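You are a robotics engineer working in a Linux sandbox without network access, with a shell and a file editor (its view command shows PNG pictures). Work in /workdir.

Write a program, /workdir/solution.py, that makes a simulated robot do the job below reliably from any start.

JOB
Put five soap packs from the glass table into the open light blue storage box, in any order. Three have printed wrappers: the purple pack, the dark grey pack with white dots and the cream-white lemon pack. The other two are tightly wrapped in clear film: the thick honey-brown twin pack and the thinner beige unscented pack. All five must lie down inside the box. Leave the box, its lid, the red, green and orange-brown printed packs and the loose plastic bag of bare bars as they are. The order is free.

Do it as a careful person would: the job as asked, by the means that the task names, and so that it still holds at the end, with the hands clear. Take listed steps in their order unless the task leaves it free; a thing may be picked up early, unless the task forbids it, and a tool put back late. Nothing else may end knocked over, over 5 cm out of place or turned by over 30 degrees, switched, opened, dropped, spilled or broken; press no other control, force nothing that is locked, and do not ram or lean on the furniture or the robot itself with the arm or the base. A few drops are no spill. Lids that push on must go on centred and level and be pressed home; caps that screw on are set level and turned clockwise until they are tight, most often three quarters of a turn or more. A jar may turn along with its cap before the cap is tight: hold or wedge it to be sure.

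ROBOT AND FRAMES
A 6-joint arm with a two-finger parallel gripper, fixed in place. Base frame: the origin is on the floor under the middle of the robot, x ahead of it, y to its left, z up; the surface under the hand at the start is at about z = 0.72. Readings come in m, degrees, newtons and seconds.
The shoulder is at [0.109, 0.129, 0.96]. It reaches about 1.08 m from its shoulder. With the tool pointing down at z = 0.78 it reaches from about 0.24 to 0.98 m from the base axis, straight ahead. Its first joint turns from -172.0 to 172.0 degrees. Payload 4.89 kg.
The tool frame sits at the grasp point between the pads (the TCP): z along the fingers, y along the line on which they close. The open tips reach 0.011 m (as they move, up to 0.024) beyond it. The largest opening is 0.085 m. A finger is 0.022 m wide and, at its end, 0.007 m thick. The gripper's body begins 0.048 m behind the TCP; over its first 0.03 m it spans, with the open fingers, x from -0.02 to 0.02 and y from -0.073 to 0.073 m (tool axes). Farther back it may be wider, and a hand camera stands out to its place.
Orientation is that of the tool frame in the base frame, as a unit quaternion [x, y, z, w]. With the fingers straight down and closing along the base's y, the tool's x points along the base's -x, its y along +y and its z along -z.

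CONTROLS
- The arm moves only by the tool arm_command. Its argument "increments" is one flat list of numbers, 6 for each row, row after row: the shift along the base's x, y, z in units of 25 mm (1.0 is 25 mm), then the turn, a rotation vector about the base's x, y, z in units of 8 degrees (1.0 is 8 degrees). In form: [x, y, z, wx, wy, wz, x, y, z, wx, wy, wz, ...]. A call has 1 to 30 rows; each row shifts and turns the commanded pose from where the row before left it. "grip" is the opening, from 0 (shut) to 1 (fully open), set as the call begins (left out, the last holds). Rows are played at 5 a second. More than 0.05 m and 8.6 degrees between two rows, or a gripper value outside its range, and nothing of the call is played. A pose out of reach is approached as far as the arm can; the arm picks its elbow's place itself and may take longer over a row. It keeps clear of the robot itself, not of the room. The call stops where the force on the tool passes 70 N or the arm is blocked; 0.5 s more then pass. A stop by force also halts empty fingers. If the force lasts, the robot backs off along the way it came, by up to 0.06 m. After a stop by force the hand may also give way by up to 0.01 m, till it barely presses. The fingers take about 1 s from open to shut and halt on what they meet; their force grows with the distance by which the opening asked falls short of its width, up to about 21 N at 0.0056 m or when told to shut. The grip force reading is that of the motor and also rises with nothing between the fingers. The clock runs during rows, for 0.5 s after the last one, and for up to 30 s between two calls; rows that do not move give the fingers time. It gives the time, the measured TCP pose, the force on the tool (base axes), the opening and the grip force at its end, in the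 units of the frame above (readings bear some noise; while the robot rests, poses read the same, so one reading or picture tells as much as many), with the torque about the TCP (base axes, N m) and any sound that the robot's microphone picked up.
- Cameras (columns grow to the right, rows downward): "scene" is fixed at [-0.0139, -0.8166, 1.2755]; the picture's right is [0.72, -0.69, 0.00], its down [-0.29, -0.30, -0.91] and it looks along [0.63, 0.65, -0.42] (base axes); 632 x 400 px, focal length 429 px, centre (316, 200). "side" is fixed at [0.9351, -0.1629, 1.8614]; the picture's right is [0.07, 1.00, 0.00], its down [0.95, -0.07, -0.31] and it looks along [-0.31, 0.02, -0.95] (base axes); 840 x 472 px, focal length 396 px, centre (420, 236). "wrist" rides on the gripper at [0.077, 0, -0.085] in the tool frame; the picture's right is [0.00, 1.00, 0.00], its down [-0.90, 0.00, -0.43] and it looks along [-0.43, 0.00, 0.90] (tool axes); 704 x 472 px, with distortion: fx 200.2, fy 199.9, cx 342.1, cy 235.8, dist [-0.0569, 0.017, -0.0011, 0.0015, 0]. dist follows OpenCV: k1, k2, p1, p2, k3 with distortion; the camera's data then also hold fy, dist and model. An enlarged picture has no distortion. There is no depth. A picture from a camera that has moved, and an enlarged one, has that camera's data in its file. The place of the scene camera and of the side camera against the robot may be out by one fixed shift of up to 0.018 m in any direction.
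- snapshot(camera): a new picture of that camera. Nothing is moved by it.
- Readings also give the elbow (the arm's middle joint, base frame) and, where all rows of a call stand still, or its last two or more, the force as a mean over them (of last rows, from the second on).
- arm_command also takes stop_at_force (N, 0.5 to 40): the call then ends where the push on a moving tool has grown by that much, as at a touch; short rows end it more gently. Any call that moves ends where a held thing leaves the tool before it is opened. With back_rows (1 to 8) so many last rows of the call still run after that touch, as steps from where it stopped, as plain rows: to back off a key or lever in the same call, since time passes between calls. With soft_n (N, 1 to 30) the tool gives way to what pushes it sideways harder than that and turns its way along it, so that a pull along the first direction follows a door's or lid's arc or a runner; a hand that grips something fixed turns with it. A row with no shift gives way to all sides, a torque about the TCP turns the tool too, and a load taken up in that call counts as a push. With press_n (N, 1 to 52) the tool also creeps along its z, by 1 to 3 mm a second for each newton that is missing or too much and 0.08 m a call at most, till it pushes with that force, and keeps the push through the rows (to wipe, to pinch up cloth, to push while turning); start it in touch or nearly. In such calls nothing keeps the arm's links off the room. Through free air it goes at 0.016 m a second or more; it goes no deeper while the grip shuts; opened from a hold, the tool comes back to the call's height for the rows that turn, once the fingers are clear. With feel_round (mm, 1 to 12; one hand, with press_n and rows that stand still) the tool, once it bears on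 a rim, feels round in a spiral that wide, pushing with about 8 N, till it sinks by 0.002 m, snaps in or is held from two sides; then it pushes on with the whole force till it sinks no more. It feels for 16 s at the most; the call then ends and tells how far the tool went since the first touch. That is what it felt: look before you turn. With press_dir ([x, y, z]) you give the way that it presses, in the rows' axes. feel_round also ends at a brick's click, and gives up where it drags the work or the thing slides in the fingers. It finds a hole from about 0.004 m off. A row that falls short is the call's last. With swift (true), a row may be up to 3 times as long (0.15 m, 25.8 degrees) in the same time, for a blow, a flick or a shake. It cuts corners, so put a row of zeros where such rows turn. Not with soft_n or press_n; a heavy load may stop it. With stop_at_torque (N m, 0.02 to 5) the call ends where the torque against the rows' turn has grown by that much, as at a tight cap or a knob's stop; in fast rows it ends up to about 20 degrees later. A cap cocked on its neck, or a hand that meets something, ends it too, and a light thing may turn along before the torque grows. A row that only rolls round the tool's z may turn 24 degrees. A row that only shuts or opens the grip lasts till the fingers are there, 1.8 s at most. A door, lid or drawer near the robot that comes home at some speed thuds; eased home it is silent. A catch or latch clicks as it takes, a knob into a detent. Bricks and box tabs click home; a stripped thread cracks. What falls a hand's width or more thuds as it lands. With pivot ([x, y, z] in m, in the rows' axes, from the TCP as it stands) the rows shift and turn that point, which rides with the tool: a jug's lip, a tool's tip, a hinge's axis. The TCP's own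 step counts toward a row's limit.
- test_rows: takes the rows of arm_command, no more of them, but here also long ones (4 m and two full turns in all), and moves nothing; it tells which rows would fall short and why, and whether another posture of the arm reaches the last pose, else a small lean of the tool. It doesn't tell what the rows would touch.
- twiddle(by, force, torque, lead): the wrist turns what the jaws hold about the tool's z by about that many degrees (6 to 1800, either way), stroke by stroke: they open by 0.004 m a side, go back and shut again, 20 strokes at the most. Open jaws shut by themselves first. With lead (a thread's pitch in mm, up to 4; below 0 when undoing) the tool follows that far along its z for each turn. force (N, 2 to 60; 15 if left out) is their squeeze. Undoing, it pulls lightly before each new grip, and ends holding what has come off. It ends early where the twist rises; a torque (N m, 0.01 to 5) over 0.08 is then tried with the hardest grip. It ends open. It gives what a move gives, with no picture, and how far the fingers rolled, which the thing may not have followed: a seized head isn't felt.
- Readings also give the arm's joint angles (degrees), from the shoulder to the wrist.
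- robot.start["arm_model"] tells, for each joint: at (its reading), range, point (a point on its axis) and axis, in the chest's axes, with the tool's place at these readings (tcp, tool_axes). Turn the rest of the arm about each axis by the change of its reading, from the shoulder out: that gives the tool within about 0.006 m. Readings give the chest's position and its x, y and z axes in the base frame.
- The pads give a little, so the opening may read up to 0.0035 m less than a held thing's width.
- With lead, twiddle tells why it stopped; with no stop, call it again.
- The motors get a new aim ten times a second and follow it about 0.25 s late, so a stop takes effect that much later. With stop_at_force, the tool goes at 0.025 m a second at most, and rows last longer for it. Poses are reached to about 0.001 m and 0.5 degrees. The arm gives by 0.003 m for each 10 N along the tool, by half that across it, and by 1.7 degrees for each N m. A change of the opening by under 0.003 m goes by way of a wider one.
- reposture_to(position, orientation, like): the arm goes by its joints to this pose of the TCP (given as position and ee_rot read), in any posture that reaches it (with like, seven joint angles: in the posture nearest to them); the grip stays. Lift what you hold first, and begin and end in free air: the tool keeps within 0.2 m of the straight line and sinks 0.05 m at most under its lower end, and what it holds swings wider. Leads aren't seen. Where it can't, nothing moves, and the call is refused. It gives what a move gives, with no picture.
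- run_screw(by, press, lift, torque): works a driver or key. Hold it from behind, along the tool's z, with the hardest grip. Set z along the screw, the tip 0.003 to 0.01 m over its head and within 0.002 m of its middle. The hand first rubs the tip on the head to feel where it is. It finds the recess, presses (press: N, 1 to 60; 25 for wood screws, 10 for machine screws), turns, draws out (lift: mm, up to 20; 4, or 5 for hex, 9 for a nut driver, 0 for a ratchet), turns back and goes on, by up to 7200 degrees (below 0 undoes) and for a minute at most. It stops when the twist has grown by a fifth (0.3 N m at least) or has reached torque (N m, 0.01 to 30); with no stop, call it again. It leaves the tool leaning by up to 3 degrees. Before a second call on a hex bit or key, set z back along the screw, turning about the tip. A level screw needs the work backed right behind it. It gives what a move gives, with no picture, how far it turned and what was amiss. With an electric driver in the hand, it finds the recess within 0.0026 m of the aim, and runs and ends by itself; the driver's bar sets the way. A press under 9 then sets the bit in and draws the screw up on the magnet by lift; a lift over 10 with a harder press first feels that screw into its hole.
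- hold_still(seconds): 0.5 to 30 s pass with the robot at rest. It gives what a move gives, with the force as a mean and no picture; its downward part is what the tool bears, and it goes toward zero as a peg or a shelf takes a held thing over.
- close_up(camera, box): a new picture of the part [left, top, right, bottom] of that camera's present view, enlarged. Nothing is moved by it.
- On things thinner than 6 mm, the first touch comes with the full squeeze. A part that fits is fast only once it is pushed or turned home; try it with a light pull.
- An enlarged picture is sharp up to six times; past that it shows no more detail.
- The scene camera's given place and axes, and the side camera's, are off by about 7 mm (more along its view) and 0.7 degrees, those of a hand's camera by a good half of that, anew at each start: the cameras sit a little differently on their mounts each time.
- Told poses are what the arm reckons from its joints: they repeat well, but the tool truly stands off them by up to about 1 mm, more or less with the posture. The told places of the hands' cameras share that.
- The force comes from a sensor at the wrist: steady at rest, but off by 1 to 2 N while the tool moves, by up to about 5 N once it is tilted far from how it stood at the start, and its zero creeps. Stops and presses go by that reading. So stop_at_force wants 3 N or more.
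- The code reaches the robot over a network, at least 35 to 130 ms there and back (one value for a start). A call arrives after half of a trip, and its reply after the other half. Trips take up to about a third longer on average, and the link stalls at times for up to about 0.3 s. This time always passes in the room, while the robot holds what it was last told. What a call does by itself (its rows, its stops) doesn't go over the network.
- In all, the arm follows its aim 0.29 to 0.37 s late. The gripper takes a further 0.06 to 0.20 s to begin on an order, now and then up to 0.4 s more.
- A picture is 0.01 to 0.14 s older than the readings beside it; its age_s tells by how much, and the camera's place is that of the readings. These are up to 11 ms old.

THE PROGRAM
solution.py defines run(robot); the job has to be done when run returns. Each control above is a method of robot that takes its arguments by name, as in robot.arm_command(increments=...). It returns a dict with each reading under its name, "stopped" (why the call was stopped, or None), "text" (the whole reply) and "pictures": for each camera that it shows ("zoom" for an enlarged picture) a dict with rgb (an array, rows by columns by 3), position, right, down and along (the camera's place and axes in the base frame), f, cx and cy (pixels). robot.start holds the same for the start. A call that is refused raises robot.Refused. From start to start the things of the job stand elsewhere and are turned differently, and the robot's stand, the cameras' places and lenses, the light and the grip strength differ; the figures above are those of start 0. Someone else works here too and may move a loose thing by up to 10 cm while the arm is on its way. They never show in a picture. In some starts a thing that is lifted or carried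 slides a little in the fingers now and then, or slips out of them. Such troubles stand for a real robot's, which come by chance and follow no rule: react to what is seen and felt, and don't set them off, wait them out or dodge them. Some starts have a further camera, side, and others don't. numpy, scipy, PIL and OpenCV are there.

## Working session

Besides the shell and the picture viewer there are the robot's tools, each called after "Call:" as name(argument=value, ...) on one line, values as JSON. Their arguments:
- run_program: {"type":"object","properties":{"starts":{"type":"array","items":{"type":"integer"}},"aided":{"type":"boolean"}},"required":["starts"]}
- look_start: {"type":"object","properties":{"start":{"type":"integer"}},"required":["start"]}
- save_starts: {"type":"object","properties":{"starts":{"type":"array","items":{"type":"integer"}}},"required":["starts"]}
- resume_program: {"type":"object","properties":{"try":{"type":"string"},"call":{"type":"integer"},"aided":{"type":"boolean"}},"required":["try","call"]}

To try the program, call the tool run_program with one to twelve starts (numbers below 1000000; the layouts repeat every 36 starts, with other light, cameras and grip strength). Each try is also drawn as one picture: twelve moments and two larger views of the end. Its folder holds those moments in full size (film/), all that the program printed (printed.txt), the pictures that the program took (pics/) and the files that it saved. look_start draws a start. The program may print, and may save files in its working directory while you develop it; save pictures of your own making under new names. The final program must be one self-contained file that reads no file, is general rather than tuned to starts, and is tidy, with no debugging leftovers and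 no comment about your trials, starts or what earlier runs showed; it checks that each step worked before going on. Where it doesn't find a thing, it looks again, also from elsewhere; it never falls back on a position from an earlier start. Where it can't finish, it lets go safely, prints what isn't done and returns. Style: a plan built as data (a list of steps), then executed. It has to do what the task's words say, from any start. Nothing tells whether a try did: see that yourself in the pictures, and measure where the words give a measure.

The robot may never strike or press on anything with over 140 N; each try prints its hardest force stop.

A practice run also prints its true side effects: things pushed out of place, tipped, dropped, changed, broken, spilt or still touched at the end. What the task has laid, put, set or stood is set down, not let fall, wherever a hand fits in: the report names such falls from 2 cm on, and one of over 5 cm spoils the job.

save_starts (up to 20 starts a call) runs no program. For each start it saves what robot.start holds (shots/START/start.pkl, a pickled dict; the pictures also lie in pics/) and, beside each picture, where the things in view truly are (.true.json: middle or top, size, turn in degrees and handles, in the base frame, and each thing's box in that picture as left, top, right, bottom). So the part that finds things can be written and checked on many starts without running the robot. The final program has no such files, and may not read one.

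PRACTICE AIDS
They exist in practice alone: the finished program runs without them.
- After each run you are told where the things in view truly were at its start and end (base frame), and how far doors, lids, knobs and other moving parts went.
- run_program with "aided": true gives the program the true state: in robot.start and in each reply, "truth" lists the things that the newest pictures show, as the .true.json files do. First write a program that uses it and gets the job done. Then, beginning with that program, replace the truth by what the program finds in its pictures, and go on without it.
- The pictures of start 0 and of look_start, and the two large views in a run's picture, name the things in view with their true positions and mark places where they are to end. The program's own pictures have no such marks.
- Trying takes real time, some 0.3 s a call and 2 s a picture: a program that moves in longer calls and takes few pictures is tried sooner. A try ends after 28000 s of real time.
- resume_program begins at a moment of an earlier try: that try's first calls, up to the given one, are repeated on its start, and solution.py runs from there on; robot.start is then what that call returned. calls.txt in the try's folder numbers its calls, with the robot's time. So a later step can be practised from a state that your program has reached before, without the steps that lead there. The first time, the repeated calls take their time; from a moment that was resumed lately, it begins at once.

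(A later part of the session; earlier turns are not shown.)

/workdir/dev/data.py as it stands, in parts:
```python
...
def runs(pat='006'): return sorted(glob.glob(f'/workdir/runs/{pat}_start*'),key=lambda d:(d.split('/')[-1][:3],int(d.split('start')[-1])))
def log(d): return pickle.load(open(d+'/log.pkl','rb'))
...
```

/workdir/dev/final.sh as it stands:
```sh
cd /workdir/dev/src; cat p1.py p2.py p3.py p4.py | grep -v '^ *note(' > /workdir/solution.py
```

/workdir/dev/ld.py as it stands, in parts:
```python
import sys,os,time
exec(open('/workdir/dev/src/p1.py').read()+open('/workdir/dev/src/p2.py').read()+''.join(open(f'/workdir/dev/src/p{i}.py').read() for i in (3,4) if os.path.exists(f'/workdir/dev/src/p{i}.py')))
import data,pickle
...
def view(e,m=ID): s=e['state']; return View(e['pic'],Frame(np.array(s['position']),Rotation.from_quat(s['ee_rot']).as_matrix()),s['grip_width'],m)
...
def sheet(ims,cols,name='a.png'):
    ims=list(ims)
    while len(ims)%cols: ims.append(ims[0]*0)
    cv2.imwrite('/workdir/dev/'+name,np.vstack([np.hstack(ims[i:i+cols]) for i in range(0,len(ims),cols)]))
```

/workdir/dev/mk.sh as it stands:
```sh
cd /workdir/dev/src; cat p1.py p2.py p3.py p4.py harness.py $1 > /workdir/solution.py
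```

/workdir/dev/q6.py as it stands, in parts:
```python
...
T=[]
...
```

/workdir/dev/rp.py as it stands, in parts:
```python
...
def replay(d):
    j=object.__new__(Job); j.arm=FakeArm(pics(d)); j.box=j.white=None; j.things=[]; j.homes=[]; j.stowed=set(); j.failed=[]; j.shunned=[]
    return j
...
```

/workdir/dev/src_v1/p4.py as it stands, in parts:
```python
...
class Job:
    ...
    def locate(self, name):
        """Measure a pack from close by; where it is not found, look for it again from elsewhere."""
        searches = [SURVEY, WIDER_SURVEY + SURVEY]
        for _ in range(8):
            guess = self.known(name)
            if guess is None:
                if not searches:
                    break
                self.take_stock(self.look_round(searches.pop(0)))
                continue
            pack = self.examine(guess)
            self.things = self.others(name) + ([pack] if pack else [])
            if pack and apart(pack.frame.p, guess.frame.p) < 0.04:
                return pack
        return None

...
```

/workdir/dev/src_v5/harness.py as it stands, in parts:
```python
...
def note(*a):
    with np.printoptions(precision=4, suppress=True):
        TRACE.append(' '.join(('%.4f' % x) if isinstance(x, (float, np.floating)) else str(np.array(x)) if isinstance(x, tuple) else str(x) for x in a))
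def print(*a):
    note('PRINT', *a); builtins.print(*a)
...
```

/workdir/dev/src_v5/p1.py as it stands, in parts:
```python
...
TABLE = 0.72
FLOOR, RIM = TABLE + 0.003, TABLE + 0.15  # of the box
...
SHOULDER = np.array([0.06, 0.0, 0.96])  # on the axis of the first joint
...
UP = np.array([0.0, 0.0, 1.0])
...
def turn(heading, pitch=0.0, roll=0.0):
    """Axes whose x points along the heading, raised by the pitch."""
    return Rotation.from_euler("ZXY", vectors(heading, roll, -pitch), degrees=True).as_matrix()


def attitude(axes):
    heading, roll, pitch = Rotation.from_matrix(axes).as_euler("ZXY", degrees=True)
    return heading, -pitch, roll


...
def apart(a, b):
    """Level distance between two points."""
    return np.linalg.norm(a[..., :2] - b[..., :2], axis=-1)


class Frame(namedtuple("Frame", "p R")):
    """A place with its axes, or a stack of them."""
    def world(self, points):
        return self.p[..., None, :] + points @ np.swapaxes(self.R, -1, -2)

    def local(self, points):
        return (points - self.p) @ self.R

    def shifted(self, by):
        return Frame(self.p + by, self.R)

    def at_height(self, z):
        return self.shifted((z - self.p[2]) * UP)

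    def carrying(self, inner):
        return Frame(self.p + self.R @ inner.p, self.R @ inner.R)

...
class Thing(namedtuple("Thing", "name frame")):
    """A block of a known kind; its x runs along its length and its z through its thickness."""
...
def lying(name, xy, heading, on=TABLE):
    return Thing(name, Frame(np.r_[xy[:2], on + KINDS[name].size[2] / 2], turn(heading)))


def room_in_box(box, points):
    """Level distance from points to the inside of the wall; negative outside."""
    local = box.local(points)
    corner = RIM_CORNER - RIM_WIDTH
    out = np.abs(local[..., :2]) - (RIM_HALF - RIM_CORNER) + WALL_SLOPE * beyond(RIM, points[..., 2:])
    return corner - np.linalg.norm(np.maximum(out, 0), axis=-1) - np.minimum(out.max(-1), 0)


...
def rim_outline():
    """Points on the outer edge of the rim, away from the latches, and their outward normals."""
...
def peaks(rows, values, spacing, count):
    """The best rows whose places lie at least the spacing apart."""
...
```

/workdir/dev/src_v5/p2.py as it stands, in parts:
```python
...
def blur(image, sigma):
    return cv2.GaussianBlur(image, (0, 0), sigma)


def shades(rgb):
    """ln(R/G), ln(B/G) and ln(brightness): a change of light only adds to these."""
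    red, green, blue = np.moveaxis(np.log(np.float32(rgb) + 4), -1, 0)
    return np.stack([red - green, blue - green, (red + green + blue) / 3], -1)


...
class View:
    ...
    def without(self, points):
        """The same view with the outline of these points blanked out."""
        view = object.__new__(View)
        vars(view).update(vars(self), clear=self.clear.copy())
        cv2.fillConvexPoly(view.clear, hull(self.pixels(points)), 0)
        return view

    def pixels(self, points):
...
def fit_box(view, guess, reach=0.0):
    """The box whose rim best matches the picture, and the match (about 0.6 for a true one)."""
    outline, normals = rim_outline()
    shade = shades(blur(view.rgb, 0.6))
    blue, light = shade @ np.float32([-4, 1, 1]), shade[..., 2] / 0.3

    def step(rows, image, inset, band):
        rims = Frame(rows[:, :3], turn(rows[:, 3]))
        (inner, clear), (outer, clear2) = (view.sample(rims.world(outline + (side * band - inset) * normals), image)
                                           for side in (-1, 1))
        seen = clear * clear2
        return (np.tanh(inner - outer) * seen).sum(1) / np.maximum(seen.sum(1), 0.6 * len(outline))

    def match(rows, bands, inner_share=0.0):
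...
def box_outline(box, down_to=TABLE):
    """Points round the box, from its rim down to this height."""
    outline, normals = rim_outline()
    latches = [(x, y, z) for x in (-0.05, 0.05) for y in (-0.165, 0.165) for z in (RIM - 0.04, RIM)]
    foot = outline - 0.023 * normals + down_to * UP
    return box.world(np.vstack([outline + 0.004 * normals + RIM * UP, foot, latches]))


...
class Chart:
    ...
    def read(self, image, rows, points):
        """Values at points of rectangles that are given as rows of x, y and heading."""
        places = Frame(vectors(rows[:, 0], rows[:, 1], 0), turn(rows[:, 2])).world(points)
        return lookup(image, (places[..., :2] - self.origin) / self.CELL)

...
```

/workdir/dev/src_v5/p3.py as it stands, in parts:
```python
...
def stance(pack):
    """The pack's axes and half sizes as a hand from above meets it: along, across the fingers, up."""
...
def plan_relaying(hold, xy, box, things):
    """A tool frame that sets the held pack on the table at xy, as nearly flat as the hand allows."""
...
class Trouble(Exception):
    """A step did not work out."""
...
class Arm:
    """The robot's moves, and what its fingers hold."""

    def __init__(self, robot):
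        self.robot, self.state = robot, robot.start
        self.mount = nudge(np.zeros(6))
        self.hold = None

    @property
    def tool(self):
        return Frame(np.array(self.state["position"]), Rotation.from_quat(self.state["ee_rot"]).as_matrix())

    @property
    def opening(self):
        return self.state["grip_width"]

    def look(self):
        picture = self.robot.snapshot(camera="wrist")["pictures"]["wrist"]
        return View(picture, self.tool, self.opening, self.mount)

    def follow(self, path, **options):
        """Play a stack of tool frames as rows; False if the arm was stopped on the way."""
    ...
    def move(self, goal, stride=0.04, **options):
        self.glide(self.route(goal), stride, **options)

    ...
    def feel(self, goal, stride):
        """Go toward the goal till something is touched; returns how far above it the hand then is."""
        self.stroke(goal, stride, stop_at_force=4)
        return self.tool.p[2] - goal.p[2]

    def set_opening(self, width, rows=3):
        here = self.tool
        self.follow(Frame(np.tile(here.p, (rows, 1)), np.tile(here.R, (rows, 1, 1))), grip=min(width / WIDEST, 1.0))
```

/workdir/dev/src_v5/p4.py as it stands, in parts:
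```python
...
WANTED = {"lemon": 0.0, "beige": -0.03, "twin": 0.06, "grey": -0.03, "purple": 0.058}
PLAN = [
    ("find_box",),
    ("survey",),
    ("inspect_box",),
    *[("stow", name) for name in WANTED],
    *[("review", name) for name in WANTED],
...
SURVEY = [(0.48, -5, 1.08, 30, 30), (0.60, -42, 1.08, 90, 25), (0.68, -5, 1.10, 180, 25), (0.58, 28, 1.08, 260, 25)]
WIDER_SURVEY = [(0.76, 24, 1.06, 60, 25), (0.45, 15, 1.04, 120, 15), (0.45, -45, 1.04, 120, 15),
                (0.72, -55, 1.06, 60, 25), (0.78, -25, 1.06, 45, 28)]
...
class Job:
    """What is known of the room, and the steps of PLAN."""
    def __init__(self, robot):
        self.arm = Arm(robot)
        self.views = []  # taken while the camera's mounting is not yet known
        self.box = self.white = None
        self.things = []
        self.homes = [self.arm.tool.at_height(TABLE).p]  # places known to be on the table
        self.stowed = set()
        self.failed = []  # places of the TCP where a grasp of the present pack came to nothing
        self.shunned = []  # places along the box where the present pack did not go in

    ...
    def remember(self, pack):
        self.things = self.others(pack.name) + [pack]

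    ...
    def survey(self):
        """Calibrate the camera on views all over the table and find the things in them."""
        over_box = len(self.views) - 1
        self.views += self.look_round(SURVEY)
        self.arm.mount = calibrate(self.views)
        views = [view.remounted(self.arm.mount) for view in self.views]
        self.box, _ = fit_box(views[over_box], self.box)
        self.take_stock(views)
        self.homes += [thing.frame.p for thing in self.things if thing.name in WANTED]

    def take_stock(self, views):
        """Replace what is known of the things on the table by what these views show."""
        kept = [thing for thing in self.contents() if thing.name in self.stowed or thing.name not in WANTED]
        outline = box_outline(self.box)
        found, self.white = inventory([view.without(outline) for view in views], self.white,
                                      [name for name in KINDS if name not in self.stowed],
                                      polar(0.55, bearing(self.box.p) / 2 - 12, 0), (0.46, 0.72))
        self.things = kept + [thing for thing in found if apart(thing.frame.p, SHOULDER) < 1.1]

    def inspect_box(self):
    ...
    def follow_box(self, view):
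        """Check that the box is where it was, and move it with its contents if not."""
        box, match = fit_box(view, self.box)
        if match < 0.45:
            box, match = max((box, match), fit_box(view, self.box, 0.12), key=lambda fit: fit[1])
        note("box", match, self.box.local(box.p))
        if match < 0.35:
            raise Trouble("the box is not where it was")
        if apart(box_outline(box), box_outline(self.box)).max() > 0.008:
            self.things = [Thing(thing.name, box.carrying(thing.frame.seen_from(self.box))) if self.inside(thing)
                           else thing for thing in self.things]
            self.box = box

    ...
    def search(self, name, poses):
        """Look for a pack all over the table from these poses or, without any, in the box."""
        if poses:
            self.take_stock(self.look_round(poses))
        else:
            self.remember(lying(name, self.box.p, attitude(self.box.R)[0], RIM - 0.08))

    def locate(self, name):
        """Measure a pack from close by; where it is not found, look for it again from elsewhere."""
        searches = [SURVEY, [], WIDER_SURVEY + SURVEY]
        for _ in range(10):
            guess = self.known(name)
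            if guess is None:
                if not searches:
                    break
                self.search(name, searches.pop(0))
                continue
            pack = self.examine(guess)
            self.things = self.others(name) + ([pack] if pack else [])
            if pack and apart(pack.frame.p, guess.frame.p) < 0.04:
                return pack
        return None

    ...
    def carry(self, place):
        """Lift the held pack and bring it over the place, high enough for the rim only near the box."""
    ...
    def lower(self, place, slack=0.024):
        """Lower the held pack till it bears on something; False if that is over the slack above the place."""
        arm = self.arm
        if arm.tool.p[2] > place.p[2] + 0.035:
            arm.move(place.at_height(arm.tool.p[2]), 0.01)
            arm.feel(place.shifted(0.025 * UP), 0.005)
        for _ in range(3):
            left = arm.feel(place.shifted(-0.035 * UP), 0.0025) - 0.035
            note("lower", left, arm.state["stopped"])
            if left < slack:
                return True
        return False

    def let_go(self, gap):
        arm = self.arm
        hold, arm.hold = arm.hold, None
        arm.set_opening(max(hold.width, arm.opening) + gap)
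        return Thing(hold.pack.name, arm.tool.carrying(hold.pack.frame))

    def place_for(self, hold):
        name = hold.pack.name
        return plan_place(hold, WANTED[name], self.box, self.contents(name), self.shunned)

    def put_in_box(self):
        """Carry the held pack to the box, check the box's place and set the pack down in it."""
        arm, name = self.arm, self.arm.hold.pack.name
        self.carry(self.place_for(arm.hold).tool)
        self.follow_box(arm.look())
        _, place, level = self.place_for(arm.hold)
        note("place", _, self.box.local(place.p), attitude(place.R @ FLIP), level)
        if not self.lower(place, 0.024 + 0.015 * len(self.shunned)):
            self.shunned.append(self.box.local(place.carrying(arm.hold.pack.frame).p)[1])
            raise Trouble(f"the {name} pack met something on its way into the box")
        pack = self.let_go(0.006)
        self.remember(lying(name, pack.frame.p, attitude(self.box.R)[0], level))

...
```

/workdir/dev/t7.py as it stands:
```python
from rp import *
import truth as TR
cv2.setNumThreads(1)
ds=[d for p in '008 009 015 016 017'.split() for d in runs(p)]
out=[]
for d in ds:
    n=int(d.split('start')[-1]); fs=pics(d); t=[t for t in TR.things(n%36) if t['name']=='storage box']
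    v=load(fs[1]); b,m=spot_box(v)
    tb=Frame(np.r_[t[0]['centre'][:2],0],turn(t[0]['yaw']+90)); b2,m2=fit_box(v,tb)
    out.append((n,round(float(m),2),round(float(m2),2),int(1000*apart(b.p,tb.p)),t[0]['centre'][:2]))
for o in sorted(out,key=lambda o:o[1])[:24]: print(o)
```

```bash
cd /workdir; sh dev/final.sh; grep -n -v "^   \[" runs/023_start150/trace.txt | cut -c1-150 | head -90
```

```text
21:box 0.6556 [0.0009 0.0011 0.    ]
22:inspect red 13.7352 0.8398 [ 0.0013 -0.0686  0.7405]
23:inspect red 12.9553 0.8311 [0.0006 0.0729 0.7405]
28:recognise lemon 0.0000 7.0000 0.8468 1.1820 [ 0.4667 -0.2032  0.735 ] 0.0000 0.9695
29:recognise lemon 0.0000 12.6848 0.8378 1.1851 [ 0.4667 -0.2033  0.735 ] 0.0000 0.9705
30:grasp 8 [73.26  8.    0.  ] 0.0780 [0.0008 0.     0.0126]
34:low lemon 0.9095 [-0.0002 -0.0012  0.    ]
39:PRINT Trouble: the lemon pack slipped out of the fingers.
46:recognise lemon 0.0000 7.0000 0.8413 1.1586 [ 0.4654 -0.2038  0.735 ] 0.0000 0.5165
47:recognise lemon 0.0000 13.1218 0.8498 1.1652 [ 0.4653 -0.2036  0.735 ] 0.0000 0.5161
48:grasp 8 [77.3158  8.      0.    ] 0.0780 [ 0.0008 -0.      0.0126]
52:low lemon 0.8999 [ 0.0005 -0.0001  0.    ]
59:box 0.5803 [0.0014 0.0004 0.    ]
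60:place -0.0120 [-0.003   0.0019  0.7515] [25.0566  9.2382 -0.0123] 0.7230
64:lower 0.0043 stopped in row 11: the force on the tool changed by as much as was asked; the commanded pose now lies on the row's line, as far along 
71:recognise lemon 0.0000 7.0000 0.8622 1.2498 [ 0.9012 -0.2278  0.738 ] 0.0000 0.5943
72:recognise lemon 0.0000 13.7649 0.8714 1.2505 [ 0.9011 -0.2277  0.738 ] 0.0000 0.5917
77:recognise beige 0.0000 7.0000 0.6849 1.0259 [ 0.5829 -0.2682  0.737 ] 0.0000 0.7943
78:recognise beige 0.0000 11.5126 0.6889 1.0277 [ 0.5828 -0.2682  0.737 ] 0.0000 0.7930
79:grasp 8 [90.2643  8.0195 -0.0547] 0.0850 [0.0009 0.     0.0086]
83:low beige 0.6988 [-0.0002  0.0024 -0.    ]
90:box 0.3317 [-0.006  -0.0013  0.    ]
91:PRINT Trouble: the box is not where it was.
98:lower -0.0340 None
106:recognise beige 0.0000 7.0000 0.0262 1.4011 [ 0.1381 -0.4357  0.889 ] 74.3556 3.5833
111:recognise beige 0.0000 7.0000 0.1546 0.4948 [ 0.1698 -0.4951  0.737 ] 0.0000 3.9946
112:recognise beige 90.0000 3.8598 0.0000 11.6549 [ 0.0687 -0.7582  0.9989] 67.4700 27.2038
113:recognise beige 90.0000 -0.3458 0.0000 15.7265 [ 0.0426 -0.7555  1.0223] 41.1007 27.2038
114:recognise beige 90.0000 -0.9961 0.1142 0.2177 [ 0.0713 -0.3388  0.802 ] 90.0000 3.6299
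115:recognise beige 90.0000 -1.0598 0.1262 0.8055 [ 0.0162 -0.596   0.8747] 85.1098 2.3662
116:recognise beige 40.0000 -1.7491 0.0000 10.2215 [ 0.0521 -0.7641  1.0122] 46.1967 27.2038
117:recognise beige 40.0000 -1.7491 0.0000 0.5533 [ 0.0637 -0.697   1.0063] 70.7537 27.2038
118:recognise beige 40.0000 -1.1405 0.0000 2.7068 [ 0.0452 -0.743   1.0146] 34.2984 27.2038
119:recognise beige 40.0000 -1.1405 0.0699 0.4736 [-0.055  -0.6953  0.8568] 40.0000 1.4259
133:recognise beige 0.0000 7.0000 0.3809 0.7232 [ 0.8987 -0.2274  0.807 ] 0.0000 0.8782
138:recognise beige 0.0000 7.0000 0.5709 0.6971 [ 0.9005 -0.2234  0.7664] 20.3871 0.6658
139:recognise beige 0.0000 13.1374 0.4565 0.9211 [ 0.9019 -0.2274  0.762 ] 0.0000 0.7044
140:recognise beige 0.0000 9.6629 0.6055 0.7989 [ 0.9003 -0.222   0.755 ] 17.2716 0.6741
141:recognise beige 90.0000 9.3019 0.5560 0.6749 [ 0.904  -0.2302  0.7549] 68.6199 0.4948
142:recognise beige 90.0000 7.4557 0.5727 0.5615 [ 0.9042 -0.2297  0.755 ] 68.1513 0.4978
143:recognise beige 90.0000 7.9980 0.3633 0.4357 [ 0.8971 -0.2316  0.777 ] 90.0000 0.5701
144:recognise beige 90.0000 5.1994 0.2862 0.5714 [ 0.8565 -0.2985  0.8562] 74.9433 4.1805
145:recognise beige 40.0000 9.8531 0.6247 0.8018 [ 0.9007 -0.2214  0.7508] 16.0920 0.6879
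146:recognise beige 40.0000 7.8015 0.6210 0.6904 [ 0.9002 -0.2225  0.7608] 24.3133 0.6679
147:recognise beige 40.0000 9.8531 0.6321 0.8012 [ 0.9014 -0.2213  0.7508] 15.6749 0.6911
148:recognise beige 40.0000 7.8015 0.5802 0.6828 [ 0.9004 -0.2229  0.7635] 21.5919 0.6681
149:recognise beige 40.0000 12.7317 0.5226 0.9205 [ 0.9036 -0.2319  0.7568] 40.0000 0.6134
150:recognise beige 40.0000 9.8669 0.6080 0.8370 [ 0.9004 -0.2232  0.7539] 21.5081 0.6773
151:recognise beige 40.0000 12.7317 0.4778 0.9340 [ 0.9016 -0.225   0.7568] 40.0000 0.7099
152:recognise beige 40.0000 9.8669 0.6098 0.8138 [ 0.9012 -0.2227  0.7491] 23.1444 0.7162
153:drag [ 0.9036 -0.2319  0.8   ] [75. -0.  0.] [-0.0193  0.023   0.    ]
157:PRINT Trouble: the fingertips did not meet the beige pack.
163:recognise beige 40.0000 7.0000 0.6377 0.9452 [ 0.9036 -0.2323  0.7568] 40.0000 0.7557
164:recognise beige 0.0000 10.8383 0.7260 0.8844 [ 0.9009 -0.2223  0.7521] 11.2521 0.8497
169:recognise beige 40.0000 7.0000 0.5452 0.9376 [ 0.9045 -0.232   0.7568] 40.0000 0.6234
170:recognise beige 0.0000 13.0112 0.4575 0.9328 [ 0.9026 -0.2293  0.762 ] 0.0000 0.6558
171:recognise beige 0.0000 9.8991 0.5879 0.7961 [ 0.9006 -0.222   0.759 ] 18.8249 0.6977
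172:recognise beige 90.0000 8.5610 0.5788 0.6605 [ 0.9042 -0.2302  0.7547] 70.7408 0.5043
173:recognise beige 90.0000 7.7111 0.5862 0.5570 [ 0.9043 -0.2296  0.7548] 69.8164 0.5111
174:recognise beige 90.0000 8.1828 0.3795 0.4482 [ 0.8976 -0.2313  0.777 ] 90.0000 0.5117
175:recognise beige 40.0000 10.2047 0.6376 0.8156 [ 0.9012 -0.221   0.7534] 16.4530 0.6894
176:recognise beige 40.0000 8.1484 0.5120 0.6900 [ 0.8992 -0.2312  0.7724] 26.5527 0.5824
177:recognise beige 40.0000 10.2047 0.6428 0.8111 [ 0.9015 -0.2211  0.7523] 16.2824 0.6951
178:recognise beige 40.0000 8.1484 0.3733 0.6746 [ 0.9    -0.2302  0.8068] 40.0000 0.5660
179:recognise beige 40.0000 12.5776 0.5147 0.9445 [ 0.9014 -0.2234  0.7568] 40.0000 0.6562
180:recognise beige 40.0000 9.9131 0.6229 0.8459 [ 0.901  -0.2226  0.7558] 22.8616 0.6657
181:recognise beige 40.0000 12.5776 0.5449 0.9070 [ 0.8997 -0.2213  0.7568] 40.0000 0.7031
182:recognise beige 40.0000 9.9131 0.6268 0.8255 [ 0.9004 -0.2214  0.7541] 32.4786 0.6884
183:drag [ 0.8997 -0.2213  0.8   ] [75. -0.  0.] [ 0.0205 -0.0564  0.    ]
187:PRINT Trouble: the fingertips did not meet the beige pack.
193:recognise beige 40.0000 7.0000 0.6046 0.9539 [ 0.8993 -0.2214  0.7568] 40.0000 0.8323
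194:recognise beige 0.0000 10.4488 0.6981 0.8787 [ 0.9036 -0.2321  0.7565] 23.1303 0.7059
199:recognise beige 23.1303 7.0000 0.5091 0.9364 [ 0.9037 -0.2294  0.7565] 23.1303 0.6296
200:recognise beige 0.0000 13.0014 0.5014 0.9352 [ 0.9005 -0.2233  0.762 ] 0.0000 0.6560
201:recognise beige 0.0000 9.7840 0.6064 0.8143 [ 0.9011 -0.2224  0.757 ] 20.7292 0.6545
202:recognise beige 90.0000 8.9464 0.5850 0.6791 [ 0.9041 -0.23    0.755 ] 67.4972 0.4690
203:recognise beige 90.0000 7.4074 0.5732 0.5629 [ 0.9019 -0.2235  0.7551] 67.2480 0.5458
204:recognise beige 90.0000 8.3719 0.2547 0.4100 [ 0.9121 -0.2599  0.827 ] 90.0000 8.5552
205:recognise beige 90.0000 7.8346 0.4843 0.4889 [ 0.8981 -0.2342  0.7696] 79.2313 0.4355
206:recognise beige 40.0000 10.1102 0.6356 0.8141 [ 0.9012 -0.2212  0.7516] 14.3855 0.6707
207:recognise beige 40.0000 8.2293 0.5252 0.6789 [ 0.8978 -0.2271  0.7673] 27.4930 0.5765
208:recognise beige 40.0000 10.1102 0.6488 0.8109 [ 0.9017 -0.2213  0.7507] 16.8385 0.6581
209:recognise beige 40.0000 8.2293 0.5653 0.6885 [ 0.9024 -0.2275  0.7658] 22.2929 0.6524
210:recognise beige 40.0000 12.6780 0.5291 0.9227 [ 0.904  -0.231   0.7568] 40.0000 0.5773
211:recognise beige 40.0000 9.9485 0.6214 0.8302 [ 0.901  -0.2223  0.7519] 17.9685 0.6580
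212:recognise beige 40.0000 12.6780 0.5459 0.9544 [ 0.9003 -0.2225  0.7568] 40.0000 0.6735
213:recognise beige 40.0000 9.9485 0.6148 0.8284 [ 0.9015 -0.2228  0.7511] 24.7424 0.6663
214:drag [ 0.9003 -0.2225  0.8   ] [75. -0.  0.] [ 0.0205 -0.0564  0.    ]
218:PRINT Trouble: the fingertips did not meet the beige pack.
224:recognise beige 40.0000 7.0000 0.6077 0.9385 [ 0.8989 -0.2213  0.7568] 40.0000 0.8804
```

```bash
cd /workdir; for d in runs/023_*; do echo $d $(grep "^box" $d/trace.txt | awk '{printf "%.2f ", $2}'); done; grep -B1 "^box" runs/023_start70064/trace.txt | head -20;  grep -B1 "^box" runs/023_start150/trace.txt | head -20
```

```text
runs/023_start111 0.64 0.62 0.51 0.50 0.62 0.60
runs/023_start150 0.66 0.58 0.33 0.43 0.50 0.47
runs/023_start50037 0.63 0.63 0.61 0.55 0.63 0.63
runs/023_start70006 0.74 0.66 0.62 0.61 0.65 0.64
runs/023_start70020 0.75 0.68 0.62 0.60 0.70 0.64
runs/023_start70032 0.70 0.70 0.69 0.60 0.73 0.70
runs/023_start70055 0.58 0.61 0.52 0.53 0.59 0.61
runs/023_start70060 0.78 0.56 0.52 0.51 0.64 0.57
runs/023_start70064 0.60 0.53 0.46 0.28 0.31 0.27 0.26 0.28 0.28 0.27 0.26 0.29 0.29 0.47 0.31 0.35 0.28 0.44
runs/023_start70075 0.75 0.72 0.70 0.63 0.72 0.67
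runs/023_start70076 0.73 0.72 0.65 0.62 0.72 0.68
runs/023_start70077 0.75 0.66 0.64 0.61 0.68 0.64
   [20] picture 8 inspect_box
box 0.6018 [0.0002 0.0011 0.    ]
--
   [33] picture 12 put_in_box
box 0.5264 [0.0007 0.0003 0.    ]
--
   [64] picture 21 put_in_box
box 0.4626 [0.     0.0005 0.    ]
--
   [86] picture 27 put_in_box
box 0.2802 [-0.0128  0.0033  0.    ]
--
   [107] picture 31 put_in_box
box 0.3126 [-0.0125  0.0035  0.    ]
--
   [128] picture 35 put_in_box
box 0.2684 [-0.0007  0.0285  0.    ]
--
   [149] picture 39 put_in_box
box 0.2625 [-0.013   0.0038  0.    ]
   [20] picture 8 inspect_box
box 0.6556 [0.0009 0.0011 0.    ]
--
   [46] picture 15 put_in_box
box 0.5803 [0.0014 0.0004 0.    ]
--
   [68] picture 21 put_in_box
box 0.3317 [-0.006  -0.0013  0.    ]
--
   [147] picture 47 put_in_box
box 0.4318 [0.0011 0.0007 0.    ]
--
   [218] picture 64 put_in_box
box 0.5030 [0.001  0.0008 0.    ]
--
   [240] picture 70 put_in_box
box 0.4701 [0.0013 0.0012 0.    ]
```

```bash
cd /workdir; sed -n '1,3p;88,105p' runs/023_start150/trace.txt | cut -c1-170; cd dev; cat > t12.py <<'E'
from ld import *
np.set_printoptions(precision=3)
L=log('/workdir/runs/023_start150'); print(L[0]['state']['position']); print([(n,f[0]) for n,f in L[21]['known']])
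ims=[]
for r,i in (('023_start150',21),('023_start70064',27),('023_start150',22),('023_start150',0)):
    L=log('/workdir/runs/'+r); e=L[i]; v=view(e,Frame(*L[-1]['mount'])); im=np.uint8(v.rgb[:,:,::-1]).copy()
    if e['box']:
        for p in v.pixels(Frame(*e['box']).world(rim_outline()[0]+RIM*UP)): cv2.circle(im,tuple(np.int32(p)),2,(0,0,255),-1)
    ims.append(im)
sheet(ims,2)
E
python3 t12.py
```

```text
   [1] t=1.1 rows 2 [0.154, -0.4997, 1.1757] F [0.2, 0.1, 0.1] w 0.0852 j6 -94.7000 
   [2] picture 0 find_box
   [3] t=7.9 rows 30 [0.5596, 0.0002, 1.1509] F [-2.3, -0.2, -0.2] w 0.0852 j6 130.4000 
   [67] t=141.9 rows 15 [0.9126, -0.2579, 0.9232] F [-1.2, 0.4, -2.7] w 0.0720 j6 127.6000 
   [68] picture 21 put_in_box
box 0.3317 [-0.006  -0.0013  0.    ]
PRINT Trouble: the box is not where it was.
   [69] t=143.7 rows 2 [0.9125, -0.2585, 0.9247] F [-1.0, -0.3, -3.1] w 0.0720 j6 127.6000 
   [70] t=150.4 rows 30 [0.2151, -0.5216, 0.8374] F [-0.7, -0.5, -3.2] w 0.0720 j6 119.8000 
   [71] t=152.1 rows 5 [0.1523, -0.4986, 0.8382] F [-0.8, -0.4, -3.6] w 0.0720 j6 117.6000 
   [72] t=153.2 rows 2 [0.1524, -0.4986, 0.8381] F [-1.2, -0.2, -3.6] w 0.0720 j6 117.6000 
   [73] t=156.7 rows 14 [0.1523, -0.4985, 0.7709] F [-0.9, -0.3, -3.1] w 0.0720 j6 117.9000 
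   [74] t=162.4 rows 25 [0.1523, -0.4987, 0.7114] F [-1.1, -0.7, -2.9] w 0.0720 j6 117.6000 
lower -0.0340 None
   [75] t=164.1 rows 3 [0.1523, -0.4986, 0.7114] F [-1.4, -0.8, -0.7] w 0.0852 j6 117.6000 
   [76] t=166.4 rows 8 [0.1464, -0.4942, 0.76] F [-1.2, 0.1, -0.8] w 0.0852 j6 116.8000 
   [77] t=169.7 rows 13 [0.1471, -0.4941, 0.9305] F [-0.9, -0.2, -1.6] w 0.0852 j6 116.9000 
   [78] t=171.2 rows 4 [0.0576, -0.5172, 0.9311] F [-0.9, 0.0, -0.4] w 0.0852 j6 105.0000 
   [79] picture 22 examine
   [80] t=172.9 rows 5 [0.1406, -0.4033, 0.9307] F [-2.0, -1.3, -1.1] w 0.0852 j6 112.1000 
   [81] picture 23 examine
[0.154, -0.4997, 1.1757]
[('red', array([ 0.649, -0.179,  0.737])), ('red', array([ 0.746, -0.269,  0.737])), ('purple', array([ 0.325, -0.348,  0.734])), ('orange', array([ 0.754, -0.402,  0.74 ])), ('green', array([ 0.729, -0.137,  0.742])), ('grey', array([ 0.316, -0.158,  0.736])), ('twin', array([ 0.57 , -0.449,  0.751])), ('mint', array([ 0.674, -0.3  ,  0.734])), ('bag', array([ 0.708, -0.564,  0.75 ])), ('red', array([ 0.932, -0.292,  0.741])), ('red', array([ 0.872, -0.164,  0.741])), ('lemon', array([ 0.901, -0.228,  0.738])), ('beige', array([ 0.583, -0.268,  0.737]))]
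```

View /workdir/dev/a.png

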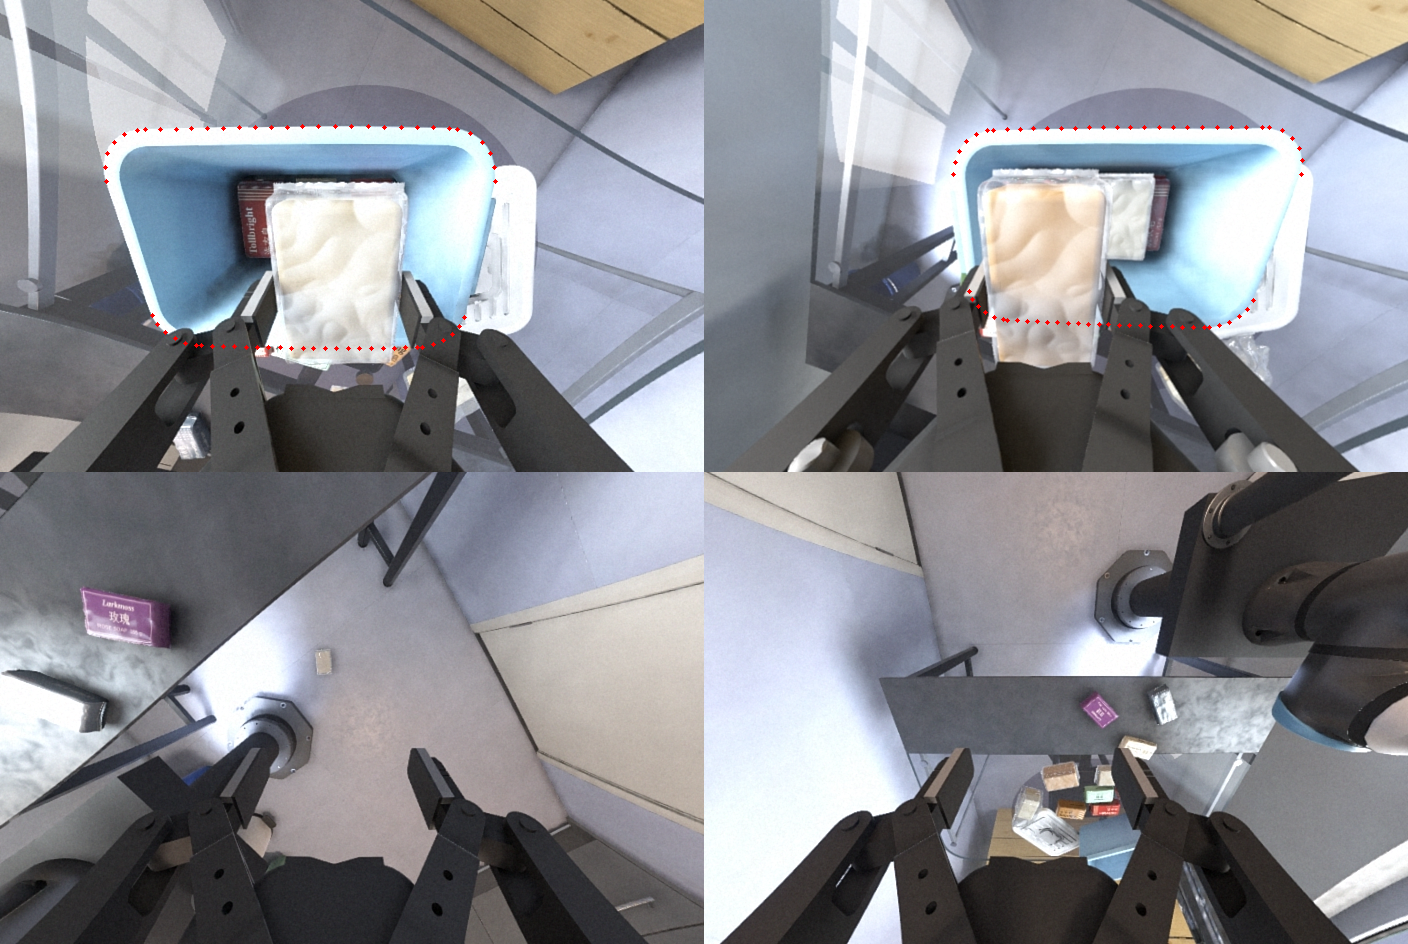

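```bash
cd /workdir/dev; python3 - <<'E'
def sub(f,a,b):
    s=open(f).read(); assert s.count(a)==1,(f,a,s.count(a)); open(f,'w').write(s.replace(a,b))
sub('src/p2.py','''    shade = shades(blur(view.rgb, 0.6))
    blue, light = shade @ np.float32([-4, 1, 1]), shade[..., 2] / 0.3
''','''    rgb = blur(view.rgb, 0.6)
    shade, glare = shades(rgb), np.clip((rgb[..., 1] - 225) / 25, 0, 1)
    blue, light = shade @ np.float32([-4, 1, 1]) + glare, shade[..., 2] / 0.3 + glare * GL
''')
E
cat > t13.py <<'E'
from ld import *
import ld
cv2.setNumThreads(1); np.set_printoptions(precision=2)
E=[]
for d in runs('023')+runs('015')[:4]:
    L=log(d); m=Frame(*L[-1]['mount']); seen=set()
    for e in L:
        if e['tag']=='put_in_box':
            w=round(e['state']['grip_width'],3); k=(w,round(e['state']['position'][2],2))
            if k not in seen: seen.add(k); E.append((d.split('start')[-1],view(e,m),Frame(*L[9]['box']),w))
def held(v,w): return v.tool.world(np.array([(x,y,z) for x in(-.062,.062) for y in(-w/2-.002,w/2+.002) for z in (-.012,.02)]))
for gl,mask in ((0,0),(0,1),(.5,1)):
    ld.GL=gl; R=[]
    for n,v,b,w in E:
        f,m=fit_box(v.without(held(v,w)) if mask else v,b); R.append((m,1000*apart(box_outline(f),box_outline(b)).max()))
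    R=np.array(R); o=np.argsort(R[:,0])[:6]; print(gl,mask,len(R),'match',np.percentile(R[:,0],[0,5,50]),'drift',np.percentile(R[:,1],[50,95,100]),[(E[i][0],round(float(R[i,0]),2),round(float(R[i,1]))) for i in o])
E
python3 t13.py
```

```text
0 0 68 match [0.48 0.5  0.64] drift [1.12 2.51 2.92] [('172', 0.48, 2), ('172', 0.49, 1), ('70064', 0.5, 2), ('172', 0.5, 1), ('172', 0.51, 1), ('70060', 0.51, 1)]
0 1 68 match [0.58 0.6  0.74] drift [1.   2.24 2.72] [('70060', 0.58, 1), ('172', 0.58, 2), ('172', 0.6, 1), ('172', 0.6, 1), ('70064', 0.61, 2), ('172', 0.61, 1)]
0.5 1 68 match [0.58 0.6  0.74] drift [0.98 2.41 2.86] [('70060', 0.58, 1), ('172', 0.58, 2), ('172', 0.6, 1), ('172', 0.6, 1), ('172', 0.61, 1), ('70064', 0.63, 2)]
```

```bash
cd /workdir/dev; python3 - <<'E'
def sub(f,a,b):
    s=open(f).read(); assert s.count(a)==1,(f,a,s.count(a)); open(f,'w').write(s.replace(a,b))
sub('src/p2.py',' + glare * GL\n','\n')
sub('src/p2.py','np.clip((rgb[..., 1] - 225) / 25, 0, 1)\n','np.clip((rgb[..., 1] - 225) / 25, 0, 1)  # in bright light the rim turns white\n')
# homes
sub('src/p4.py','''        self.homes = [self.arm.tool.at_height(TABLE).p]  # places known to be on the table
''','''        self.homes = []  # places where packs have lain on the table
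        self.near_box = set()  # packs that last left the fingers in or beside the box
''')
sub('src/p4.py','''        self.take_stock(views)
        self.homes += [thing.frame.p for thing in self.things if thing.name in WANTED]
''','''        self.take_stock(views)
''')
sub('src/p4.py','''        self.things = kept + [thing for thing in found if apart(thing.frame.p, SHOULDER) < 1.1]
''','''        found = [thing for thing in found if apart(thing.frame.p, SHOULDER) < 1.1]
        self.things = kept + found
        self.homes = self.homes or [thing.frame.p for thing in found if thing.name in WANTED]
''')
sub('src/p4.py','''        if match < 0.35:
            raise Trouble("the box is not where it was")
        if apart(box_outline(box), box_outline(self.box)).max() > 0.008:
''','''        if match < 0.25:
            raise Trouble("the box is not where it was")
        if match > 0.4 and apart(box_outline(box), box_outline(self.box)).max() > 0.008:
''')
sub('src/p4.py','''        searches = [SURVEY, [], WIDER_SURVEY + SURVEY]
''','''        searches = [SURVEY] + [[]] * (name in self.near_box) + [WIDER_SURVEY + SURVEY]
''')
sub('src/p4.py','''        """Lower the held pack till it bears on something; False if that is over the slack above the place."""
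        arm = self.arm
        if arm.tool.p[2] > place.p[2] + 0.035:
            arm.move(place.at_height(arm.tool.p[2]), 0.01)
            arm.feel(place.shifted(0.025 * UP), 0.005)
        for _ in range(3):
            left = arm.feel(place.shifted(-0.035 * UP), 0.0025) - 0.035
            note("lower", left, arm.state["stopped"])
            if left < slack:
                return True
        return False

    def let_go(self, gap):
        arm = self.arm
        hold, arm.hold = arm.hold, None
        arm.set_opening(max(hold.width, arm.opening) + gap)
        return Thing(hold.pack.name, arm.tool.carrying(hold.pack.frame))
''','''        """Lower the held pack till it bears on something; False if that is over the slack above the place."""
        arm = self.arm
        if arm.tool.p[2] > place.p[2] + 0.035:
            arm.move(place.at_height(arm.tool.p[2]), 0.01)
            arm.feel(place.shifted(0.025 * UP), 0.005)
        for _ in range(3):
            arm.feel(place.at_height(TABLE - 0.01), 0.0025)
            note("lower", arm.tool.p[2] - place.p[2], arm.state["stopped"])
            if not arm.state["stopped"]:
                raise Trouble(f"the {arm.hold.pack.name} pack found nothing to lie on")
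            if arm.tool.p[2] < place.p[2] + slack:
                return True
        return False

    def let_go(self, gap):
        arm = self.arm
        pack, width, arm.hold = arm.held, arm.hold.width, None
        arm.set_opening(max(width, arm.opening) + gap)
        beside = room_in_box(self.box, pack.frame.p) > -0.1
        self.near_box = self.near_box - {pack.name} | ({pack.name} if beside else set())
        return pack
''')
sub('src/p4.py','self.follow_box(arm.look())','self.follow_box(arm.look().without(arm.held.corners))')
sub('src/p3.py','''    def look(self):
''','''    @property
    def held(self):
        return Thing(self.hold.pack.name, self.tool.carrying(self.hold.pack.frame))

    def look(self):
''')
E
grep -n "put_on_table" -A22 src/p4.py | sed -n 1,50p
```

```text
292:    def put_on_table(self):
293-        """Lay the held pack flat on a free part of the table."""
294-        arm, name = self.arm, self.arm.hold.pack.name
295-        others, middle = self.others(name), np.mean(self.homes, 0)
296-        spots = np.concatenate([np.linspace(home, middle, 5) for home in self.homes])
297-        room = np.min([thing.distance(spots) for thing in others] + [distance_to_wall(self.box, spots)], 0)
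298-        spot = spots[np.argmax(np.minimum(room, 0.13) - 0.05 * apart(spots, middle))]
299-        place = plan_relaying(arm.hold, spot, self.box, others)
300-        self.carry(place)
301-        self.lower(place)
302-        pack = self.let_go(0.02)
303-        self.remember(lying(name, pack.frame.p, attitude(stance(pack)[0].R)[0]))
304-        arm.move(arm.tool.shifted(-0.05 * arm.tool.R[:, 2]), 0.01)
305-
306-    def put_straight_down(self):
307-        self.arm.feel(self.arm.tool.at_height(TABLE), 0.004)
308-        self.leave_pack()
309-
310-    def leave_pack(self):
311-        """Open the fingers and expect the pack to lie under the hand."""
312-        pack = self.let_go(0.004)
313-        under = [thing.heights(pack.frame.p * (1, 1, 0)) for thing in self.contents(pack.name)]
314-        self.remember(lying(pack.name, pack.frame.p, attitude(stance(pack)[0].R)[0], max(under + [TABLE])))
--
323:        for lay_down in (self.put_on_table, self.put_straight_down):
324-            try:
325-                if self.arm.hold:
326-                    lay_down()
327-            except Trouble as trouble:
328-                self.recover(trouble)
329-        if self.arm.tool.p[2] < SAFE:
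330-            self.arm.move(self.arm.tool.at_height(SAFE), 0.02)
331-
332-    def drag(self, pack):
333-        """Draw a hemmed-in pack away from its neighbours with a light press of the shut fingertips."""
334-        arm, others = self.arm, self.others(pack.name)
335-        tool = plan_touch(pack, self.box, others)
336-        if tool is None:
337-            raise Trouble(f"there is no room for the fingers at the {pack.name} pack")
338-        shift = plan_drag(pack, tool, self.box, others, self.box.p if self.inside(pack) else np.mean(self.homes, 0))
339-        note("drag", tool.p, attitude(tool.R @ FLIP), shift)
340-        along = tool.R[:, 2]
341-        arm.move(tool.shifted(along * max(SAFE - tool.p[2], 0.03) / along[2]), grip=0.0)
342-        if not 0.003 < arm.feel(tool.shifted(0.02 * along), 0.004) < 0.045:
343-            raise Trouble(f"the fingertips did not meet the {pack.name} pack")
344-        for step in (0 * shift, shift):
345-            arm.stroke(arm.tool.shifted(step), 0.004, press_n=8, press_dir=[0, 0, -1], soft_n=12)
--
364:            self.put_on_table()
365-
```

```bash
cd /workdir/dev; python3 - <<'E'
def sub(f,a,b):
    s=open(f).read(); assert s.count(a)==1,(f,a,s.count(a)); open(f,'w').write(s.replace(a,b))
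f='src/p4.py'
sub(f,'''        self.near_box = set()  # packs that last left the fingers in or beside the box
''','''        self.released = {}  # where each pack last left the fingers
''')
sub(f,'''        searches = [SURVEY] + [[]] * (name in self.near_box) + [WIDER_SURVEY + SURVEY]
''','''        searches = [SURVEY, WIDER_SURVEY + SURVEY]
        if name in self.released and room_in_box(self.box, self.released[name]) > -0.1:
            searches.insert(1, [])
''')
sub(f,'''        beside = room_in_box(self.box, pack.frame.p) > -0.1
        self.near_box = self.near_box - {pack.name} | ({pack.name} if beside else set())
        return pack
''','''        self.released[pack.name] = pack.frame.p
        return pack
''')
sub(f,'''        """Lower the held pack till it bears on something; False if that is over the slack above the place."""''',
'''        """Lower the held pack; True if it is felt to bear on something, at most the slack above the place."""''')
sub(f,'''            if not arm.state["stopped"]:
                raise Trouble(f"the {arm.hold.pack.name} pack found nothing to lie on")
            if arm.tool.p[2] < place.p[2] + slack:
                return True
''','''            if arm.tool.p[2] < place.p[2] + slack:
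                return bool(arm.state["stopped"])
''')
sub(f,'''            self.shunned.append(self.box.local(place.carrying(arm.hold.pack.frame).p)[1])
            raise Trouble(f"the {name} pack met something on its way into the box")
''','''            self.shunned.append(self.box.local(arm.held.frame.p)[1])
            raise Trouble(f"the {name} pack did not come down to its place in the box")
''')
sub(f,'''        spot = spots[np.argmax(np.minimum(room, 0.13) - 0.05 * apart(spots, middle))]
        place = plan_relaying(arm.hold, spot, self.box, others)
        self.carry(place)
        self.lower(place)
        pack = self.let_go(0.02)
        self.remember(lying(name, pack.frame.p, attitude(stance(pack)[0].R)[0]))
        arm.move(arm.tool.shifted(-0.05 * arm.tool.R[:, 2]), 0.01)
''','''        for spot in peaks(spots, np.minimum(room, 0.13) - 0.05 * apart(spots, middle), 0.06, 3):
            place = plan_relaying(arm.hold, spot, self.box, others)
            self.carry(place)
            if self.lower(place, 0.035):
                pack = self.let_go(0.02)
                self.remember(lying(name, pack.frame.p, attitude(stance(pack)[0].R)[0]))
                arm.move(arm.tool.shifted(-0.05 * arm.tool.R[:, 2]), 0.01)
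                return
        raise Trouble(f"no place was found on the table for the {name} pack")
''')
E
sed -i 's/j.shunned=\[\]$/j.shunned=[]; j.released={}/' rp.py
cat > t14.py <<'E'
from ld import *
import ld
cv2.setNumThreads(1); np.set_printoptions(precision=2); rng=np.random.default_rng(1)
ld.note=lambda *a:T.append(a); T=[]
def held(v,w): return v.tool.world(np.array([(x,y,z) for x in(-.062,.062) for y in(-w/2-.002,w/2+.002) for z in (-.012,.02)]))
R=[]
for d in runs('023'):
    L=log(d); m=Frame(*L[-1]['mount']); b=Frame(*L[9]['box'])
    for e in [e for e in L if e['tag']=='put_in_box'][:4]:
        v=view(e,m); v=v.without(held(v,e['state']['grip_width'])); j=object.__new__(Job); j.things=[]
        a=rng.uniform(0,360); j.box=Frame(b.p+turn(a)@[rng.uniform(.01,.1),0,0],b.R@turn(rng.uniform(-10,10)))
        try: j.follow_box(v); R.append((T[-1][1],1000*apart(box_outline(j.box),box_outline(b)).max()))
        except Trouble: R.append((T[-1][1],999))
R=np.array(R); print(len(R),R[np.argsort(-R[:,1])[:6]].T)
E
python3 t14.py; sed -i "s/'008 009 015 016 017'/'008 009 015 016 017 023'/" t7.py; python3 t7.py | head -4
```

```text
48 [[ 0.49  0.48  0.49  0.45  0.51  0.54]
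 [46.09 44.43 39.69 36.29 29.57 27.09]]
(172, 0.42, 0.42, 8, [1.003, -0.23])
(2018, 0.43, 0.43, 6, [0.953, -0.23])
(2023, 0.43, 0.43, 6, [1.003, -0.18])
(70060, 0.44, 0.44, 1, [0.865, -0.553])
```

```bash
cd /workdir/dev; python3 - <<'E'
def sub(f,a,b):
    s=open(f).read(); assert s.count(a)==1,(f,a,s.count(a)); open(f,'w').write(s.replace(a,b))
sub('src/p4.py','''        box, match = fit_box(view, self.box)
        if match < 0.45:
            box, match = max((box, match), fit_box(view, self.box, 0.12), key=lambda fit: fit[1])
''','''        box, match = max((fit_box(view, self.box, reach) for reach in (0.0, 0.12)), key=lambda fit: fit[1])
''')
E
time python3 t14.py; sed -e 's/rng.uniform(.01,.1)/0/; s/rng.uniform(-10,10)/0/; s/runs(.023.)/runs("023")+runs("015")+runs("009")/; s/\[:4\]/[:5]/' t14.py > t15.py; python3 t15.py
```

```text
48 [[0.75 0.7  0.8  0.72 0.75 0.73]
 [3.43 3.01 2.54 2.38 2.34 2.04]]
180 [[0.8  0.8  0.78 0.82 0.79 0.71]
 [0.   0.   0.   0.   0.   0.  ]]
real	0m21.408s
user	0m20.771s
sys	0m0.816s
```

```bash
cd /workdir; python3 - <<'E'
import glob,re,numpy as np
R=[]
for f in sorted(glob.glob('runs/0[01][789]_*/trace.txt')+glob.glob('runs/015_*/trace.txt')+glob.glob('runs/023_*/trace.txt')):
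    L=open(f).read().split('\n'); pos=lambda l:np.array(eval(re.search(r'rows \d+ (\[.*?\])',l).group(1)))
    for i,l in enumerate(L):
        if 'slipped out' in l:
            k=max(j for j in range(i) if L[j].startswith('low ')); M=[x for x in L[k:i] if ' rows ' in x]
            g=[j for j,x in enumerate(M) if 'rows 1 ' in x][0]
            R.append((len(M)-1-g,round(float(np.linalg.norm((pos(M[-1])-pos(M[g]))[:2])),2),round(float(pos(M[-1])[2]-pos(M[g])[2]),2)))
print(len(R),sorted(R))
E
```

```text
60 [(1, 0.0, 0.09), (1, 0.0, 0.09), (1, 0.0, 0.09), (1, 0.0, 0.09), (1, 0.0, 0.09), (1, 0.0, 0.09), (1, 0.0, 0.09), (1, 0.0, 0.09), (1, 0.0, 0.09), (1, 0.0, 0.09), (1, 0.0, 0.09), (1, 0.0, 0.09), (1, 0.0, 0.09), (1, 0.0, 0.09), (1, 0.0, 0.09), (1, 0.0, 0.09), (1, 0.0, 0.1), (1, 0.0, 0.1), (1, 0.0, 0.1), (1, 0.0, 0.1), (1, 0.0, 0.1), (1, 0.0, 0.1), (1, 0.0, 0.1), (1, 0.0, 0.1), (1, 0.0, 0.1), (1, 0.0, 0.1), (1, 0.0, 0.1), (1, 0.0, 0.1), (1, 0.0, 0.1), (1, 0.0, 0.1), (1, 0.0, 0.1), (1, 0.0, 0.1), (1, 0.0, 0.1), (1, 0.0, 0.1), (1, 0.0, 0.1), (1, 0.0, 0.1), (1, 0.0, 0.11), (1, 0.0, 0.11), (1, 0.0, 0.12), (1, 0.0, 0.13), (1, 0.0, 0.13), (2, 0.09, 0.19), (2, 0.11, 0.09), (2, 0.11, 0.09), (2, 0.11, 0.18), (2, 0.12, 0.18), (2, 0.13, 0.14), (2, 0.13, 0.18), (2, 0.15, 0.09), (2, 0.15, 0.18), (2, 0.16, 0.18), (2, 0.18, 0.09), (2, 0.2, 0.1), (2, 0.22, 0.09), (2, 0.27, 0.11), (2, 0.28, 0.09), (2, 0.28, 0.18), (2, 0.29, 0.13), (2, 0.35, 0.12), (2, 0.35, 0.13)]
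```

```bash
cd /workdir/dev; cat > src/force.py <<'E'
PLAN[3:8]=[("stow",n) for n in ("beige","twin","grey","purple","lemon")]
_fb=Job.follow_box; DONE=set()
def _follow(self,view):
    h=self.arm.hold
    if h and h.pack.name not in DONE:
        DONE.add(h.pack.name); raise Trouble("forced")
    _fb(self,view)
Job.follow_box=_follow
E
sh mk.sh force.py; cp -r src src_v6
```

```text
(no output)
```

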